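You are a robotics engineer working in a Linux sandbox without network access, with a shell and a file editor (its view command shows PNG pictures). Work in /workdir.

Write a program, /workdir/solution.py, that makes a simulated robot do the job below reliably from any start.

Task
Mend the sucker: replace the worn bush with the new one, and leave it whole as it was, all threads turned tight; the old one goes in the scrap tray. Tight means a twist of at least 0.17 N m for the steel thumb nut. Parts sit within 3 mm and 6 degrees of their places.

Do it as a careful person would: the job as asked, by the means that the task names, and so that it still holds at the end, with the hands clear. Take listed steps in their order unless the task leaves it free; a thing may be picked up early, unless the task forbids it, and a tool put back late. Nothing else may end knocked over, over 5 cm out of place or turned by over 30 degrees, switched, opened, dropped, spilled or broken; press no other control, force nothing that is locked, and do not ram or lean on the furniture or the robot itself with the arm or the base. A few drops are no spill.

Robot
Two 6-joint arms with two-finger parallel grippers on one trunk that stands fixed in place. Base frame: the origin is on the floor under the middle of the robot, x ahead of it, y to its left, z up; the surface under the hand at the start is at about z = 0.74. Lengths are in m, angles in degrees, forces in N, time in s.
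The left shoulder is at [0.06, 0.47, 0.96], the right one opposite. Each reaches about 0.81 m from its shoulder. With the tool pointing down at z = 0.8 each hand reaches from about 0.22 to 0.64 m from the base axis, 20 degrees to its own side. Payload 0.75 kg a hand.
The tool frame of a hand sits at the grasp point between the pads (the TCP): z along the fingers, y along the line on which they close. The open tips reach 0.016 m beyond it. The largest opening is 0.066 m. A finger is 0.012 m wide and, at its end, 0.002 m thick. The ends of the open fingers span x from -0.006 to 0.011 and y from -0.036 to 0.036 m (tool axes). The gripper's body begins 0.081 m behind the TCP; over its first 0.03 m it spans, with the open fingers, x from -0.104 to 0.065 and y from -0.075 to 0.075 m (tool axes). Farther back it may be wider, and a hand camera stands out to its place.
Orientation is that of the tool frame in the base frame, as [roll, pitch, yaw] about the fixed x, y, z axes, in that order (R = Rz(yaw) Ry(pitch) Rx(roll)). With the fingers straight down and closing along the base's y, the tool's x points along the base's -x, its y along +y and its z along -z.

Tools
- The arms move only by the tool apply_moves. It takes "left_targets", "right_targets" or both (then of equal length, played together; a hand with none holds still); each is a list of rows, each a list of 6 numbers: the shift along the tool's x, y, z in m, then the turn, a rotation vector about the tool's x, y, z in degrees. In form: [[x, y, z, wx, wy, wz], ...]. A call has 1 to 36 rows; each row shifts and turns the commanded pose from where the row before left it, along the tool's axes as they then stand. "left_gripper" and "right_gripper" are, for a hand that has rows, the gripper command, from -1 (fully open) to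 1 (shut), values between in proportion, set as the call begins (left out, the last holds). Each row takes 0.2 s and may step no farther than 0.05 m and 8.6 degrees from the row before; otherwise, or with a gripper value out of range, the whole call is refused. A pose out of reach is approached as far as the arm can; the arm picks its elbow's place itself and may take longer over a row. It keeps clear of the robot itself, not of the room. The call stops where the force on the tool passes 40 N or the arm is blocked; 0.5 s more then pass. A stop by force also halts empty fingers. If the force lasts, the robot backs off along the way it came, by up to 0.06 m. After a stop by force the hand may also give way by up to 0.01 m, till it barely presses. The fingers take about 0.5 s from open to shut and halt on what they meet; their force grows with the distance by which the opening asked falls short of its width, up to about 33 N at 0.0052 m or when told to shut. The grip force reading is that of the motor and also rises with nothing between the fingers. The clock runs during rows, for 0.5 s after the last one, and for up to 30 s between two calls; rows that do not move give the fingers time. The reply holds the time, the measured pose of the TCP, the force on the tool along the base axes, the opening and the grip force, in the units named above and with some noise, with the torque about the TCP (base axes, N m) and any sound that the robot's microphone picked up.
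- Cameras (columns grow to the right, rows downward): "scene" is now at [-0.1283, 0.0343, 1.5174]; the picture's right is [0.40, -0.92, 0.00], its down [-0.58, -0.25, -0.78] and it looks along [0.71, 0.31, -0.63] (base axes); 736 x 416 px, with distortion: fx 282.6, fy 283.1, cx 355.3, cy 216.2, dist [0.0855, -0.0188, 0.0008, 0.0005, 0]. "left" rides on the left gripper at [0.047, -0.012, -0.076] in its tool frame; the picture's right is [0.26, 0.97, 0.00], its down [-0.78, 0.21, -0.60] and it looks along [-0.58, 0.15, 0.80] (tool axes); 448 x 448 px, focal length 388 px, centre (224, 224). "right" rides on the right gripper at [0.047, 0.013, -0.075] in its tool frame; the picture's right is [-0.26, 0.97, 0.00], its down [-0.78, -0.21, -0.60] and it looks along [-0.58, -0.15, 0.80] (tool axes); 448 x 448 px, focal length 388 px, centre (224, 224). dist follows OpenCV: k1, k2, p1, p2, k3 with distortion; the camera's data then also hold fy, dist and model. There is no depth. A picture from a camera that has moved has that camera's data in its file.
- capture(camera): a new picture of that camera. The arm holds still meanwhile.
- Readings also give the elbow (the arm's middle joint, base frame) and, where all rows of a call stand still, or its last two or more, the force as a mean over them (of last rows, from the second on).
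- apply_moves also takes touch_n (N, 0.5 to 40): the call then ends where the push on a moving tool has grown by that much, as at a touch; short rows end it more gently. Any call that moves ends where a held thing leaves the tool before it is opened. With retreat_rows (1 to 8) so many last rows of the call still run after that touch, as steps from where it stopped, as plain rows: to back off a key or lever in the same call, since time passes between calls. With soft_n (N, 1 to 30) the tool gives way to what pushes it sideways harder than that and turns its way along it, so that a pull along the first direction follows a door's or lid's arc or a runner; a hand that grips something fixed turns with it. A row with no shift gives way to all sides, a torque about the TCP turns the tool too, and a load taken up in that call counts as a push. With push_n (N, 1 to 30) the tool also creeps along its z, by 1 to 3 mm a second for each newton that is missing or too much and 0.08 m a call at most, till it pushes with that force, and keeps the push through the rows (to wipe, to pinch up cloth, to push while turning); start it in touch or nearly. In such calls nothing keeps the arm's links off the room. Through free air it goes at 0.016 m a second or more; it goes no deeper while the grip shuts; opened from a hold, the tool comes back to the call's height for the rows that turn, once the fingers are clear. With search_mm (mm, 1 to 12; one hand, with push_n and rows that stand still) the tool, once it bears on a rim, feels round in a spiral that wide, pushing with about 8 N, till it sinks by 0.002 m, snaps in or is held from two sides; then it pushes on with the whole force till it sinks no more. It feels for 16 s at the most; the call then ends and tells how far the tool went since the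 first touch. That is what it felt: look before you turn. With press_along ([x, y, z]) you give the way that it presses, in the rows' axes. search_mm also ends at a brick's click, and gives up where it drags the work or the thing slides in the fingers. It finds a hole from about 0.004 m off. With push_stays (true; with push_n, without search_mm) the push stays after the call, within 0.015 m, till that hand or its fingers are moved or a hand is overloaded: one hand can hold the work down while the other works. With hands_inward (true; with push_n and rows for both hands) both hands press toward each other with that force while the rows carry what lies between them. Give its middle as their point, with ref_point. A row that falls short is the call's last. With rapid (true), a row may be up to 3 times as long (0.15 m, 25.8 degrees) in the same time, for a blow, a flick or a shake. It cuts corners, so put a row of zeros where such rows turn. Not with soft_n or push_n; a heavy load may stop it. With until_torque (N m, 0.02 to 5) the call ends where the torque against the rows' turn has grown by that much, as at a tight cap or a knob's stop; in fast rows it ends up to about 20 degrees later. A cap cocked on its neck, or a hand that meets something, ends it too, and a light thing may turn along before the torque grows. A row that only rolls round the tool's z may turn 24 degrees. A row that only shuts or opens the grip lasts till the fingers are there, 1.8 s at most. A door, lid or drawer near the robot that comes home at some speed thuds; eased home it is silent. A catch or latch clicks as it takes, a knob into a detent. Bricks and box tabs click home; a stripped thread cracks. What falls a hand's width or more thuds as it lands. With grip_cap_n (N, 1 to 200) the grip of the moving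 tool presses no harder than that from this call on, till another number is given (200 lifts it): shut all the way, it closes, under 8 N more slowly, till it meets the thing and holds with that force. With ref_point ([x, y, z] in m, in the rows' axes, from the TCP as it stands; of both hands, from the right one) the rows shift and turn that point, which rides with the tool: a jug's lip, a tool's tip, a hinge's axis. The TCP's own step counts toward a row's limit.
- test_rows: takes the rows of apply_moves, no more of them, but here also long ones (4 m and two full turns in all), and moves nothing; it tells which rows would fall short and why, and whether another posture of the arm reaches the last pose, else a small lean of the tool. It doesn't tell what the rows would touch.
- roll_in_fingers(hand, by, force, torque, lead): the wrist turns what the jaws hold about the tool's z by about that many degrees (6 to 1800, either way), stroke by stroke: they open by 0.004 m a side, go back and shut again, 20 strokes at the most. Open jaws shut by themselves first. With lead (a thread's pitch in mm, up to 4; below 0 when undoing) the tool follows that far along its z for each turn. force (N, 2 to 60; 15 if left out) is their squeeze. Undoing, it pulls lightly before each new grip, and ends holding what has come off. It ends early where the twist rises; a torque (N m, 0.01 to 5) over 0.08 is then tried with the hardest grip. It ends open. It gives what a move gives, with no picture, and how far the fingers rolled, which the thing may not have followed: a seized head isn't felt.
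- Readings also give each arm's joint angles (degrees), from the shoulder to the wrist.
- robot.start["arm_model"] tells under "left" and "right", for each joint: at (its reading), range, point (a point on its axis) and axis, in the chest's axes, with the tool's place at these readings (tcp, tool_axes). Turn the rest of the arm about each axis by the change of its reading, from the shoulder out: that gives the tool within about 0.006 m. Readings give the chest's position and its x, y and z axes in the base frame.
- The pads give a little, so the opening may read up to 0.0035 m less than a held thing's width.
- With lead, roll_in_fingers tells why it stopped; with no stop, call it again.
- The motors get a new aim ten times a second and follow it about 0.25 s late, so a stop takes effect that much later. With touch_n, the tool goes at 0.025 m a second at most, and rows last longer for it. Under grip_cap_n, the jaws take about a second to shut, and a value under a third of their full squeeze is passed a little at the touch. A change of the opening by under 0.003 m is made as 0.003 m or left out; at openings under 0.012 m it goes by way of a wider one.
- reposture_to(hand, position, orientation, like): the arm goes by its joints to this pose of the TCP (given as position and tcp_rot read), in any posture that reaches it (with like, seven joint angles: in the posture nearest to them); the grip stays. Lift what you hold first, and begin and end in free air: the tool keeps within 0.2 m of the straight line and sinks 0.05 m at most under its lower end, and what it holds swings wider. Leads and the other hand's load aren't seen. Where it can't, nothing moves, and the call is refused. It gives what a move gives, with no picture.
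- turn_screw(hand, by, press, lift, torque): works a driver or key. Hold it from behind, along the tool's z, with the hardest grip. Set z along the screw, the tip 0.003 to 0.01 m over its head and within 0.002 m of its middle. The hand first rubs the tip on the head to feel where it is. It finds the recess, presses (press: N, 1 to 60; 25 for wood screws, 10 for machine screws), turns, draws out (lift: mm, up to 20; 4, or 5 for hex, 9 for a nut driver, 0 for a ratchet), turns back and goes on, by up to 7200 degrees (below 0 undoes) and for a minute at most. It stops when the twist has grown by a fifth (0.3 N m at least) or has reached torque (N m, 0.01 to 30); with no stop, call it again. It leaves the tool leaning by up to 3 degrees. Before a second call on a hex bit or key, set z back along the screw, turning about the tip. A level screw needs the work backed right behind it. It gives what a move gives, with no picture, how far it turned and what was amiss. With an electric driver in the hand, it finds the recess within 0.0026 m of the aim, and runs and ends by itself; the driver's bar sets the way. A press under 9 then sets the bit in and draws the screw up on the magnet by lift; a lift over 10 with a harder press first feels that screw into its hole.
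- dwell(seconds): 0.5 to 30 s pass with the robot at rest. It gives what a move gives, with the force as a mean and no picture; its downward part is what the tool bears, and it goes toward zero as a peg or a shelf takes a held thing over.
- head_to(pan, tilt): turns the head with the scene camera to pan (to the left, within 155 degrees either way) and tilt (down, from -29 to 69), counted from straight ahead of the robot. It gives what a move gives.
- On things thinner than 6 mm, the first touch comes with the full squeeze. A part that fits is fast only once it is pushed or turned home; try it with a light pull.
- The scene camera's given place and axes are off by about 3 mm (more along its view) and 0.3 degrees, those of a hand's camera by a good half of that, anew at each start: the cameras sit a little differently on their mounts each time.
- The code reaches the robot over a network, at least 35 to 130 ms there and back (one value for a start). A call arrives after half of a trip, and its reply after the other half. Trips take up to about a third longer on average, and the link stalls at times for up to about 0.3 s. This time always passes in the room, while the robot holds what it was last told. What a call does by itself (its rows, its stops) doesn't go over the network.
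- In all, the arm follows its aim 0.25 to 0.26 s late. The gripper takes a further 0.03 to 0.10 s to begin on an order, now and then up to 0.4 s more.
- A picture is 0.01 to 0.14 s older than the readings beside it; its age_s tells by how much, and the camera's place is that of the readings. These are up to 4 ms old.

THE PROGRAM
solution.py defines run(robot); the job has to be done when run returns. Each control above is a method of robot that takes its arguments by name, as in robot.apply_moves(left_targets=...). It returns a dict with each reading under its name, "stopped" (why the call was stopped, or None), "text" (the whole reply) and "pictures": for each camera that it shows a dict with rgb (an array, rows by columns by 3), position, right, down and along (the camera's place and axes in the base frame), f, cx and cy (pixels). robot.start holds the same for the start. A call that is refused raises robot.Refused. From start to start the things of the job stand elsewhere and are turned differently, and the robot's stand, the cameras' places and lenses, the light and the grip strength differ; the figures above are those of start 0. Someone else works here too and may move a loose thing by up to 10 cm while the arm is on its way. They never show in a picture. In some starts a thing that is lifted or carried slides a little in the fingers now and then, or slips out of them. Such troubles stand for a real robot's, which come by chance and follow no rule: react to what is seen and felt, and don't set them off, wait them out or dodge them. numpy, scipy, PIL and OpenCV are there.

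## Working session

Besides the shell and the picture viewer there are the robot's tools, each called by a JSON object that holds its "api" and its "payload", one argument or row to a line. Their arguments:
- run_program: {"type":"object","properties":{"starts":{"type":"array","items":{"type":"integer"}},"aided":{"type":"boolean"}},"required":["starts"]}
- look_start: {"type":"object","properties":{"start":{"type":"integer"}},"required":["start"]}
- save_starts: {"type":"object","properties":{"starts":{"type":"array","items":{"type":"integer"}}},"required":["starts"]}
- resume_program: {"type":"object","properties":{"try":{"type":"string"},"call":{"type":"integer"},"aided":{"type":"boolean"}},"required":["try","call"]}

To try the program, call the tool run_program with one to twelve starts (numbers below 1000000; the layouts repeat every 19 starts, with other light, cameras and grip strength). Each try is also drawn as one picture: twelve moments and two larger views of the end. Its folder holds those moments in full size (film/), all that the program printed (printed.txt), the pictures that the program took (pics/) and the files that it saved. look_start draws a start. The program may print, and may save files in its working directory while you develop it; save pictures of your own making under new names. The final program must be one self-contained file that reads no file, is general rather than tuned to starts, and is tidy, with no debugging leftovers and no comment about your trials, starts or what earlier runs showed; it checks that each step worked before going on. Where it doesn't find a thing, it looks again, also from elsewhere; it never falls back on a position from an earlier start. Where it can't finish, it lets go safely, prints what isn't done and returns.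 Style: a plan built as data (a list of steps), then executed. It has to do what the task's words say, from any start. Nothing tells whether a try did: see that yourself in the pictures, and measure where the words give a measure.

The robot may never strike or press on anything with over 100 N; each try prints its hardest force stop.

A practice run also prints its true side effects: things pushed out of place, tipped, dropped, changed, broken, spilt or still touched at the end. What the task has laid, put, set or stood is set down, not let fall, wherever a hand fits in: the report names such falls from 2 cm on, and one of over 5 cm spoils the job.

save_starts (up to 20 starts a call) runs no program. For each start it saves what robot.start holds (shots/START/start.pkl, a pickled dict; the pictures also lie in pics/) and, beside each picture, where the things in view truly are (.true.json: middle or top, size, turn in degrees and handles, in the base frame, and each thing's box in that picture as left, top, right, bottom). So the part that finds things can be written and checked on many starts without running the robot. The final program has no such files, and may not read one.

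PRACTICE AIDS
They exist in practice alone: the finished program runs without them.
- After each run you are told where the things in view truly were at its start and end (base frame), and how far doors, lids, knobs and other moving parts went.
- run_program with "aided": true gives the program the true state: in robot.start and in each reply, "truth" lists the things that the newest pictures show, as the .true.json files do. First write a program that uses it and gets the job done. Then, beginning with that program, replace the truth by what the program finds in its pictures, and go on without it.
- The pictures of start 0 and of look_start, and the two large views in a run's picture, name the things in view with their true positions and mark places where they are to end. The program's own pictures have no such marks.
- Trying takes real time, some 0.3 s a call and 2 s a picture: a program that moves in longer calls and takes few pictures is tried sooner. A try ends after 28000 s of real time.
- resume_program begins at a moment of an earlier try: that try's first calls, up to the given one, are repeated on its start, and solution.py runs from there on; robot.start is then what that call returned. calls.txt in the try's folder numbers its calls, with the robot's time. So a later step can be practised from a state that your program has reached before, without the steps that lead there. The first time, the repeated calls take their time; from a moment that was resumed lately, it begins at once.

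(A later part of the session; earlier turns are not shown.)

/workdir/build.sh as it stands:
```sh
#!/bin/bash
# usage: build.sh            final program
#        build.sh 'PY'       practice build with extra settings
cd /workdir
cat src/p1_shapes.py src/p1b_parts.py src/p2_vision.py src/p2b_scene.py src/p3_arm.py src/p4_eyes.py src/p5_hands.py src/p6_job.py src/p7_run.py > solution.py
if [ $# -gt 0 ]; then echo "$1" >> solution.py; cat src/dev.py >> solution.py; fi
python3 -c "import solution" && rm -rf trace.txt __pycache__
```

```bash
cd /workdir && cat src/p2_vision.py src/p2b_scene.py src/p4_eyes.py
```

```text
# ---------------------------------------------------------------- fitting shapes to a picture

RAY_STEPS = np.cumsum(np.linspace(0.5, 3.5, 64))


def camera_pose(picture):
    axes = np.array([picture["right"], picture["down"], picture["along"]]).T
    return pose(Rotation.from_matrix(axes).as_matrix(), 1000 * np.array(picture["position"]))


class Fit:
    """Where a thing lies in the camera's frame, the share of its edges found, and how sure it is."""

    def __init__(self, frame, score=0.0, count=0, information=np.zeros((6, 6))):
        self.frame, self.score, self.count, self.information = frame, score, count, information


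class View:
    """One picture of a hand camera."""

    def __init__(self, picture):
        self.rgb = picture["rgb"]
        self.f, self.centre = picture["f"], np.array([picture["cx"], picture["cy"]]) - 0.5
        self.smooth = cv2.GaussianBlur(self.rgb.astype(np.float32), (0, 0), 0.7)
        slopes = np.linalg.norm(cv2.Sobel(self.smooth, cv2.CV_32F, 1, 0), axis=2) / 8 / np.sqrt(3)
        self.faint = max(2.5, 8 * np.percentile(slopes, 30))
        self.hidden = np.zeros(self.rgb.shape[:2], np.uint8)
        self.camera = camera_pose(picture)
        self.maps, self.anchored = None, False

    def project(self, points):
        return points[..., :2] / points[..., 2:] * self.f + self.centre

    def ground_at(self, pixel, height):
        """The point at a height that shows at a pixel."""
        ray = self.camera[:3, :3] @ np.r_[(pixel - self.centre) / self.f, 1]
        return self.camera[:3, 3] + ray * (height - self.camera[2, 3]) / min(ray[2], -1e-3)

    def ground_points(self, height, step):
        """Points at a height, so many pixels apart, that are near enough to show a part."""
        rows, columns = (range(step // 2, size, step) for size in self.hidden.shape)
        points = [self.ground_at(np.array([x, y]), height) for y in rows for x in columns]
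        return [point for point in points if np.linalg.norm(point - self.camera[:3, 3]) < 450]

    def lacks(self, points, colour, solids):
        """Whether many of the visible points (camera frame) have not got a colour."""
        x, y = np.round(self.project(points[self.unblocked(points, solids)])).astype(int).T
        return colour(self.smooth[y, x]).sum() < 0.55 * len(x)

    def hide_fingers(self, tool, width):
        for side in (-1, 1):
            corners = self.project(apply(tool, finger_corners(width, side))).astype(np.int32)
            cv2.fillConvexPoly(self.hidden, cv2.convexHull(corners), 1)
        self.hidden = cv2.dilate(self.hidden, np.ones((7, 7), np.uint8))

    def unblocked(self, points, solids):
        """Which points (camera frame) are in the picture, with no finger or solid before them."""
        pixels = self.project(points)
        ok = (points[:, 2] > 20) & (pixels > 4).all(1) & (pixels < np.array(self.hidden.shape[::-1]) - 5).all(1)
        ok[ok] = self.hidden[pixels[ok, 1].astype(int), pixels[ok, 0].astype(int)] == 0
        seen = points[ok]
        rays = seen[:, None] * np.maximum(1 - RAY_STEPS / np.linalg.norm(seen, axis=1)[:, None], 0.05)[..., None]
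        free = np.ones(len(seen), bool)
        for shapes, frame in solids:
            local = apply(inv(frame), rays)
            for shape in shapes:
                free &= ~shape.inside(local).any(1)
        ok[ok] = free
        return ok

    def edges(self, group, frame, others=()):
        """The visible edges of a group of (shapes, place in the group) that lies at frame."""
        rows = []
        for shapes, place in group:
            eye = inv(frame @ place)[:3, 3]
            own = np.vstack([edge for shape in shapes for edge in shape.edges(eye)])
            rows.append(np.c_[apply(place, own[:, :3]), own[:, 3:] @ place[:3, :3].T])
        rows = np.vstack(rows)
        solids = [(shapes, frame @ place) for shapes, place in group] + list(others)
        return rows[self.unblocked(apply(frame, rows[:, :3]), solids)]

    def across(self, edges, frame):
        """Edge points in the camera's frame, their pixels, and the unit normals in the picture."""
        points = apply(frame, edges[:, :3])
        pixels = self.project(points)
        along = self.project(points + 0.1 * edges[:, 3:] @ frame[:3, :3].T) - pixels
        along /= np.linalg.norm(along, axis=1)[:, None] + 1e-12
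        return points, pixels, np.c_[-along[:, 1], along[:, 0]]

    def steps_across(self, pixels, normals, reach):
        """Offsets along the normals at which the colour steps, and the weight (0 to 1) of each."""
        s = np.arange(-reach - 1.5, reach + 1.6, 0.5)
        profile = 0
        for k in (-1.2, 0, 1.2):
            at = (pixels + k * normals[:, ::-1] * [1, -1])[:, None] + s[:, None] * normals[:, None]
            at = at.astype(np.float32)
            profile = profile + cv2.remap(self.smooth, at[..., 0], at[..., 1], cv2.INTER_CUBIC,
                                          borderMode=cv2.BORDER_REPLICATE) / 3
        slope = np.linalg.norm(profile[:, 2:] - profile[:, :-2], axis=2) / np.sqrt(3)
        a, b, c = slope[:, :-2], slope[:, 1:-1], slope[:, 2:]
        peak = (b > a) & (b >= c) & (b > self.faint / 2)
        offsets = s[2:-2] + peak * 0.25 * (a - c) / np.minimum(a - 2 * b + c, -1e-6)
        return offsets, peak * b ** 2 / (b ** 2 + self.faint ** 2)

    def refine(self, edges, frame, prior, stiffness, about, scales):
        """Pull the edges onto the picture's, at ever finer scales, against a spring to the prior."""
        for scale in scales:
            points, pixels, normals = self.across(edges, frame)
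            offsets, strength = self.steps_across(pixels, normals, max(2, int(2 * scale + 0.5)))
            by_point = np.c_[normals * self.f, -(normals * (pixels - self.centre)).sum(1)] / points[:, 2:]
            by_point = by_point @ frame[:3, :3]
            jacobian = np.c_[by_point, np.cross(edges[:, :3] - about, by_point)]
            moved = inv(prior) @ frame
            stretch = np.r_[apply(moved, about) - about, logm(moved[:3, :3])]
            step = np.zeros(6)
            for _ in range(4):
                weights = strength * np.exp(-0.5 * ((offsets - (jacobian @ step)[:, None]) / scale) ** 2)
                total = weights.sum(1) + 1e-9
                trust = total / (total + 0.25) / (4 * max(scale, 1.0) ** 2)
                information = jacobian.T @ (jacobian * trust[:, None])
                pull = jacobian.T @ (trust * (weights * offsets).sum(1) / total)
                step = np.linalg.solve(information + stiffness, pull - stiffness @ stretch)
            frame = frame @ twist(step, about)
        return Fit(frame, weights.max(1).mean(), len(edges), information)

    def edge_maps(self):
        """Blurred maps of edge strength for twelve directions."""
        if self.maps is None:
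            gx, gy = (cv2.Sobel(self.smooth, cv2.CV_32F, *d) / 8 for d in ((1, 0), (0, 1)))
            power = (gx ** 2 + gy ** 2).mean(2)
            self.maps = []
            for a in np.arange(12) * np.pi / 12:
                share = ((gx * np.cos(a) + gy * np.sin(a)) ** 2).mean(2) / (power + 1e-3)
                strength = (share ** 4 * power / (power + self.faint ** 2) * (self.hidden == 0)).astype(np.float32)
                self.maps.append(cv2.GaussianBlur(strength, (0, 0), 2) - cv2.GaussianBlur(strength, (0, 0), 12))
        return self.maps

    def best_shift(self, edges, frame, reach):
        """The merit and the size of the shift in the picture that lays the edges best."""
        _, pixels, normals = self.across(edges, frame)
        maps = np.pad(self.edge_maps(), ((0, 0), (reach, reach), (reach, reach)))
        bins = np.round(np.arctan2(normals[:, 1], normals[:, 0]) / (np.pi / 12)).astype(int) % 12
        merit = np.zeros((reach + 1, reach + 1))
        for (x, y), k in zip(np.round(pixels).astype(int), bins):
            if 0 <= x < self.hidden.shape[1] and 0 <= y < self.hidden.shape[0]:
                merit += maps[k, y:y + 2 * reach + 1:2, x:x + 2 * reach + 1:2]
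        row, column = np.unravel_index(merit.argmax(), merit.shape)
        return merit.max(), 2 * np.array([column, row]) - reach

    def guesses(self, edges, frame, about, reach, swing):
        """Likely poses round frame: nearer, farther, rolled, and shifted by up to reach pixels."""
        middle = apply(frame, about)
        sight = middle / np.linalg.norm(middle)
        found = []
        for roll in (-4, 0, 4) if swing else (0,):
            for far in (-0.1, -0.05, 0, 0.05, 0.1) if swing else (0,):
                trial = twist(np.r_[middle * far, np.radians(roll) * sight], middle) @ frame
                merit, by = self.best_shift(edges[::1 + len(edges) // 400], trial, reach)
                ray = np.r_[(self.project(middle) + by - self.centre) / self.f, 1]
                found.append((merit, pose(expm(np.cross(sight, ray / np.linalg.norm(ray)))) @ trial))
        return [trial for _, trial in sorted(found, key=lambda pair: -pair[0])[:4]]

    def fit(self, group, prior, spread, about, others=(), reach=0, swing=False):
        """Find a group near its prior pose; spread is that pose's covariance about a point of it."""
        stiffness, about = np.linalg.inv(spread), np.array(about, float)
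        edges = self.edges(group, prior, others)
        best = Fit(prior)
        if len(edges) < 20:
            return best
        for frame in [prior] + (self.guesses(edges, prior, about, reach, swing) if reach else []):
            found = Fit(frame)
            for scales in ((5, 4, 3, 2) if swing else (3, 2), (2, 1.5, 1, 1, 0.7, 0.7)):
                edges = self.edges(group, found.frame, others)
                found = self.refine(edges, found.frame, prior, stiffness, about, scales) \
                    if len(edges) >= 20 else Fit(frame)
            if found.score * np.sqrt(found.count) > 1.02 * best.score * np.sqrt(best.count):
                best = found
        return best


def spread_of(shifts, turns):
    return np.diag(np.r_[shifts, np.radians(turns)] ** 2)



# ---------------------------------------------------------------- the scene camera

class Scene:
    """One picture of the scene camera, resampled as maps of level planes."""

    CELL = 3.0
    GRID = np.stack(np.meshgrid(np.arange(120, 900, CELL), np.arange(-450, 700, CELL), indexing="ij"), -1)

    def __init__(self, picture):
        self.rgb, self.camera = picture["rgb"], camera_pose(picture)
        self.lens = np.array([[picture["f"], 0, picture["cx"] - 0.5],
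                              [0, picture.get("fy", picture["f"]), picture["cy"] - 0.5], [0, 0, 1]])
        self.distortion = np.array(picture.get("dist", np.zeros(5)), float)

    def colours(self, points):
        """The colours seen at a two-dimensional array of points."""
        seen = apply(inv(self.camera), points.reshape(-1, 3))
        pixels = cv2.projectPoints(seen, np.zeros(3), np.zeros(3), self.lens, self.distortion)[0]
        pixels = pixels.reshape(*points.shape[:2], 2).astype(np.float32)
        return cv2.remap(self.rgb, pixels[..., 0], pixels[..., 1], cv2.INTER_LINEAR)

    def plane(self, height):
        return self.colours(np.dstack([self.GRID, np.full(self.GRID.shape[:2], TABLE + height)]))

    def patches(self, colour, height, least, most):
        """The points of each patch of a colour whose area on a plane lies between two bounds."""
        count, labels, stats, _ = cv2.connectedComponentsWithStats(colour(self.plane(height)).astype(np.uint8))
        return [self.GRID[labels == k] for k in range(1, count) if least < stats[k, 4] * self.CELL ** 2 < most]

    def suckers(self):
        """Likely poses of the sucker, the best first: a red cup over a blue plate."""
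        plate = np.array([(x, y, z) for x in range(-56, 57, 8) for y, z in ((-19, 63), (-15, 68), (15, 68))], float)
        beside = np.array([(x, y, 66) for x in range(-56, 57, 16) for y in (-32, 30)] +
                          [(x, y, 66) for x in (-68, 68) for y in range(-16, 17, 8)], float)
        found = []
        for cup in self.patches(red, 112, 300, 2500):
            places = [yawed(yaw, [*cup.mean(0) + (x, y), TABLE])
                      for yaw in range(-180, 0, 2) for x in (-6, -3, 0, 3, 6) for y in (-6, -3, 0, 3, 6)]
            inner, outer = (np.clip(-sum(ratios(self.colours(np.array([apply(p, points) for p in places])))), 0, 1)
                            for points in (plate, beside))
            merit = inner.mean(1) - outer.mean(1)
            found.append((merit.max(), places[merit.argmax()]))
        return [place for merit, place in sorted(found, key=lambda pair: -pair[0]) if merit > 0.1]

    def trays(self):
        """Places of red patches of the scrap tray's size, the largest first."""
        patches = sorted(self.patches(red, 14, 6000, 25000), key=len, reverse=True)
        middles = [cv2.minAreaRect(patch.astype(np.float32))[0] for patch in patches]
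        return [shift(x, y, TABLE) for x, y in middles]

    def bushes(self):
        return [shift(*patch.mean(0), TABLE) for patch in self.patches(brass, 20, 250, 2200)]

    def room(self):
        """For each cell of the grid, how far the bare bench reaches round it."""
        logs = np.log(cv2.medianBlur(self.plane(0), 5).astype(np.float32) + 8)
        smooth = np.linalg.norm([cv2.Sobel(logs, cv2.CV_32F, *d) / 8 for d in ((1, 0), (0, 1))], axis=(0, 3)) < 0.045
        count, labels = cv2.connectedComponents(smooth.astype(np.uint8), connectivity=4)
        ahead = (np.abs(self.GRID - [400, 150]) < [130, 250]).all(2) & smooth
        bench = labels == np.bincount(labels[ahead], minlength=1).argmax()
        count, labels, stats, _ = cv2.connectedComponentsWithStats((~bench).astype(np.uint8))
        bench |= stats[labels, 4] < 30
        return cv2.distanceTransform(np.pad(bench, 1).astype(np.uint8), cv2.DIST_L2, 5)[1:-1, 1:-1] * self.CELL


# ---------------------------------------------------------------- what is where

ON_BENCH = spread_of([4, 4, 3], [1.2, 1.2, 6])
ON_PIN = spread_of([2, 2, 2], [2, 2, 1])
IN_FINGERS = spread_of([2, 1, 2], [3, 5, 2])
PISTON_PLAY = spread_of([0.4, 0.4, 2], [2.5, 2.5, 1])


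def upright(frame):
    return yawed(yaw_of(frame), frame[:3, 3])


def bearing_of(point, origin):
    return np.degrees(np.arctan2(point[1] - origin[1], point[0] - origin[0]))


class Bench:
    """The robot's knowledge of the bench, and the looking that keeps it true."""

    def __init__(self, robot):
        self.robot = robot
        self.arms = {side: Arm(robot, side) for side in ("left", "right")}
        self.arm, self.helper = self.arms.values()
        self.parts = make_parts()
        self.piston = self.parts["piston"]
        self.sucker = self.tray = self.room = None
        self.held, self.hold, self.heading, self.lean = None, None, 0.0, 0

    def seat_of(self, part, rise=0.0):
        return self.sucker @ shift(z=rise) @ part.seat

    def rise_of(self, part):
        return part.place[2, 3] - self.seat_of(part)[2, 3]

    def known_parts(self, but=None):
        if self.held:
            self.held.place = self.arm.tool @ self.hold
        return [part for part in self.parts.values() if part.place is not None and part is not but]

    def obstacles(self, but=None):
        things = [(BODY_BULK, self.sucker)] + [(part.bulk, part.place) for part in self.known_parts(but)]
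        return things + ([] if self.tray is None else [(TRAY_BULK, self.tray)])

    def solids(self, view, but=None):
        """All that may hide a part, in the camera's frame."""
        things = [(BODY, self.sucker)] + [(part.shapes, part.place) for part in self.known_parts(but)]
        return [(shapes, inv(view.camera) @ place) for shapes, place in things]

    def sight(self, rough=False):
        """Take a picture, and correct the arm's readings by the sucker if it shows."""
        arm = self.arm
        doubt = arm.doubt()
        view = arm.look()
        parts = self.known_parts()
        group = [(BODY, np.eye(4))] + [(p.shapes, inv(self.sucker) @ p.place) for p in parts if p.firm]
        loose = [(p.shapes, inv(view.camera) @ p.place) for p in parts if not p.firm]
        axes = np.kron(np.eye(2), self.sucker[:3, :3])
        found = view.fit(group, inv(view.camera) @ self.sucker, axes.T @ doubt @ axes,
                         apply(inv(self.sucker), arm.tool[:3, 3]), loose, 80 if rough else 10, rough)
        view.anchored = found.score > 0.3 and found.count > 100
        if view.anchored:
            arm.learn(self.sucker @ inv(found.frame) @ inv(arm.mount), axes @ found.information @ axes.T)
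            view.camera = arm.tool @ arm.mount
        if self.held:
            self.see_held(view)
        return view

    def best_fit(self, part, view, places, spread, about, reach=0):
        """The part's pose in the camera's frame, if it shows near one of the places."""
        solids = self.solids(view, part)
        fits = [view.fit([(part.shapes, np.eye(4))], inv(view.camera) @ place, spread, about, solids, reach)
                for place in places]
        for found in sorted(fits, key=lambda fit: -fit.score * np.sqrt(fit.count)):
            if found.score > 0.35 and not view.lacks(apply(found.frame, part.face()), part.colour, solids):
                return found.frame
        return None

    def see_held(self, view):
        """Find how the held part sits in the fingers."""
        part = self.held
        frame = self.best_fit(part, view, [self.arm.tool @ self.hold], IN_FINGERS, UP * part.grip[1], 16)
        if frame is not None:
            self.hold = self.arm.mount @ frame
        part.place = self.arm.tool @ self.hold

    def locate(self, part, view):
        """Find a part on its pin or near its last known place on the bench."""
        if part is self.piston:
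            places = [part.place] + [self.seat_of(part, rise) for rise in (0, 4, 8, 12)]
            frame = self.best_fit(part, view, places, PISTON_PLAY, UP * 10)
        elif part.mounted:
            places = [part.place] + [self.seat_of(part, rise) for rise in (0, 3, 6, 9)]
            frame = self.best_fit(part, view, places, ON_PIN, part.middle)
            if frame is None:
                frame = self.best_fit(part, view, places[1:], ON_PIN, part.middle, 16)
        else:
            frame = self.best_fit(part, view, [upright(part.place)], ON_BENCH, part.middle, 24)
        if frame is not None:
            part.place = view.camera @ frame
        return frame is not None

    def scan(self, part, view):
        """Search a whole picture for a part that stands on the bench."""
        rests = [yawed(yaw) for yaw in ([0] if part.round else range(0, 180, 12))]
        found = []
        for point in view.ground_points(TABLE + part.height / 2, 48):
            for rest in rests:
                frame = inv(view.camera) @ shift(*point[:2], TABLE) @ rest
                edges = view.edges([(part.shapes, np.eye(4))], frame)
                if len(edges) > 30:
                    merit, by = view.best_shift(edges[::1 + len(edges) // 150], frame, 26)
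                    pixel = view.project(apply(frame, part.middle)) + by
                    found.append((merit, shift(*view.ground_at(pixel, point[2])[:2], TABLE) @ rest))
        taken = self.obstacles(part)
        places = [place for _, place in sorted(found, key=lambda pair: -pair[0])
                  if distance_to(place[None, :3, 3], taken)[0] > 4]
        frame = self.best_fit(part, view, places[:10], ON_BENCH, part.middle)
        if frame is not None:
            part.place, part.mounted = view.camera @ frame, False
        return frame is not None

    def look_at(self, point, distance, turn=0, rough=False):
        """Look at a point from so far, turned by so much from the arm's own bearing."""
        arm = self.arm
        for lean in (0, 10, 20, 30):
            tool = yawed(bearing_of(point, arm.chain.shoulder) + turn) @ pose(leaning(lean))
            tool[:3, 3] = point - apply(tool @ arm.mount, np.array([0, -0.15, 1]) * distance)
            tool[2, 3] = max(tool[2, 3], TRAVEL_HEIGHT)
            if arm.chain.spare(tool) > 0:
                break
        arm.travel(tool, **({} if self.held else {"opening": FULL_OPENING}))
        return self.sight(rough)

    def search(self, part):
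        """Look for a part all round where it was last known to be."""
        last = (self.sucker if part.place is None else part.place)[:3, 3] * [1, 1, 0] + UP * TABLE
        rounds = [(0, 0, 260, turn) for turn in (0, 50, -50)]
        rounds += [(x, y, 280, 0) for x, y in ((100, 0), (0, 150), (-130, 0), (0, -150), (-130, 150), (-130, -150))]
        for x, y, distance, turn in rounds:
            view = self.look_at(last + [x, y, 0], distance, turn)
            if part.place is not None and self.locate(part, view) or self.scan(part, view):
                return
        raise Trouble(f"the {part.name} is nowhere to be seen")

    def scene(self):
        return Scene(self.robot.capture(camera="scene")["pictures"]["scene"])

    def calibrate(self):
        """Find the error of the working arm's readings by looking at the sucker from two sides."""
        arm = self.arm
        arm.anchor = self.sucker[:3, 3]
        target = arm.anchor + UP * 60
        seen = [self.look_at(target, 280, 0, rough=True).anchored]
        arm.find_mount()
        seen += [self.look_at(target, 210, turn, rough=True).anchored for turn in (-40, 20)]
        return sum(seen) >= 2
```

```bash
cd /workdir && cat tr.sh rf.py; ./build.sh 'UPTO=11;RESUME=("019","end",9)'
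```

```text
#!/bin/bash
# tr.sh run [from to [all]]: trace; without 'all' the single moves are left out unless flagged
f=$(ls runs/$1_*/trace.txt)
awk -v a=${2:-0} -v b=${3:-99999} '$1>=a && $1<=b' $f | if [ -n "$4" ]; then cat; else grep -vE '^ *[0-9]+ +(\. [^!]*$|> (creep|settle|let_go|look_at)|< (stroke|settle True|creep -?0\.))'; fi | sed -E 's/ +/ /g; s/\[ /[/g' | cut -c1-150
from dl import *
def G(l): return [(globals()[n],p) for n,p in l]
def refit(D,f,**k):
    v=View(picture(D,f['n']));v.hidden=np.unpackbits(f['hidden']).reshape(448,448);v.camera=f['camera']
    a=dict(prior=f['prior'],spread=f['spread'],about=f['about'],others=G(f['others']),reach=f['reach'],swing=f['swing']);a.update(k)
    return v,v.fit(G(f['group']),**a)
def tile(v,f,r,S=2,half=None):
    im=cv2.resize(v.rgb[...,::-1].copy(),None,fx=S,fy=S,interpolation=cv2.INTER_CUBIC)
    E=v.edges(G(f['group']),r.frame,G(f['others']))
    if len(E):
        P,uv,n=v.across(E,r.frame);off,st=v.steps_across(uv,n,2);w=(st*np.exp(-.5*(off/.7)**2)).max(1)
        for (x,y),k in zip(uv,w): cv2.circle(im,(int((x+.5)*S),int((y+.5)*S)),1,(0,255,0) if k>.4 else (0,0,255),-1)
        if half:
            c=np.clip(uv.mean(0),half,448-half).astype(int)*S;im=im[c[1]-half*S:c[1]+half*S,c[0]-half*S:c[0]+half*S]
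    elif half: im=im[:2*half*S,:2*half*S]
    im=im.copy();cv2.putText(im,f"{f['n']} {f['group'][0][0]} {r.score:.2f}/{r.count}",(3,14),0,.5,(0,255,255));return im
def sheet(ims,cols,out='v/a.png'):
    while len(ims)%cols: ims.append(0*ims[0])
    cv2.imwrite(out,np.vstack([np.hstack(ims[i:i+cols]) for i in range(0,len(ims),cols)]))
def best(D,n,name):
    return max([f for f in D['fits'] if f['n']==n and f['group'][0][0]==name],key=lambda f:f['score']*np.sqrt(f['count']))
if __name__=='__main__':
    D=load(sys.argv[1]);ims=[]
    for a in sys.argv[3:]:
        n,name=a.split(':');f=best(D,int(n),name);v,r=refit(D,f);h=int(sys.argv[2]);ims.append(tile(v,f,r,3 if 0<h<80 else 2 if h else 1,h))
    sheet(ims,min(len(ims),4 if 0<h<90 else 3))
```

{"api": "resume_program", "payload": {
  "try": "019_start0",
  "call": 415,
  "aided": true
}}

```text
start 0: the program ran to its end; ended at 686 s after 131 calls; force stops 0; side effects: none; picture: runs/020_start0/film.png
truly, at the start (base frame, m): sucker piston middle [0.509, 0.255, 0.802], turned -45.0 degrees; new bush middle [0.333, 0.271, 0.755], turned 20.0 degrees; blue cover plate middle [0.509, 0.255, 0.804], turned -45.0 degrees; white spacer ring middle [0.509, 0.255, 0.832], turned -45.0 degrees; steel thumb nut middle [0.477, 0.286, 0.814], turned -45.0 degrees; steel thumb nut middle [0.541, 0.223, 0.814], turned -45.0 degrees; red sucker cup middle [0.509, 0.255, 0.847], turned -45.0 degrees; worn bush middle [0.509, 0.255, 0.793], turned -45.0 degrees; scrap tray top [0.516, -0.134, 0.744], turned -56.0 degrees; scrap tray middle [0.516, -0.134, 0.752], turned -56.0 degrees
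truly, at the end (base frame, m): sucker piston middle [0.509, 0.254, 0.803], turned -35.0 degrees; new bush middle [0.509, 0.254, 0.793], turned 51.0 degrees; blue cover plate middle [0.51, 0.254, 0.804], turned -45.0 degrees; white spacer ring middle [0.471, 0.373, 0.746], turned -32.0 degrees; steel thumb nut middle [0.393, 0.206, 0.746], turned -175.0 degrees; steel thumb nut middle [0.424, 0.412, 0.746], turned 65.0 degrees; red sucker cup middle [0.398, 0.347, 0.748], turned -39.0 degrees; worn bush middle [0.52, -0.126, 0.759], turned -105.0 degrees; scrap tray top [0.516, -0.134, 0.744], turned -56.0 degrees; leaflet middle [0.749, 0.534, 0.873], turned -44.0 degrees; scrap tray middle [0.516, -0.134, 0.752], turned -56.0 degrees
9 put_on ('new bush',) @415; 10 put_on ('plate',) @483; 
calls 546 pictures 16 real 96 clock 685.5
```

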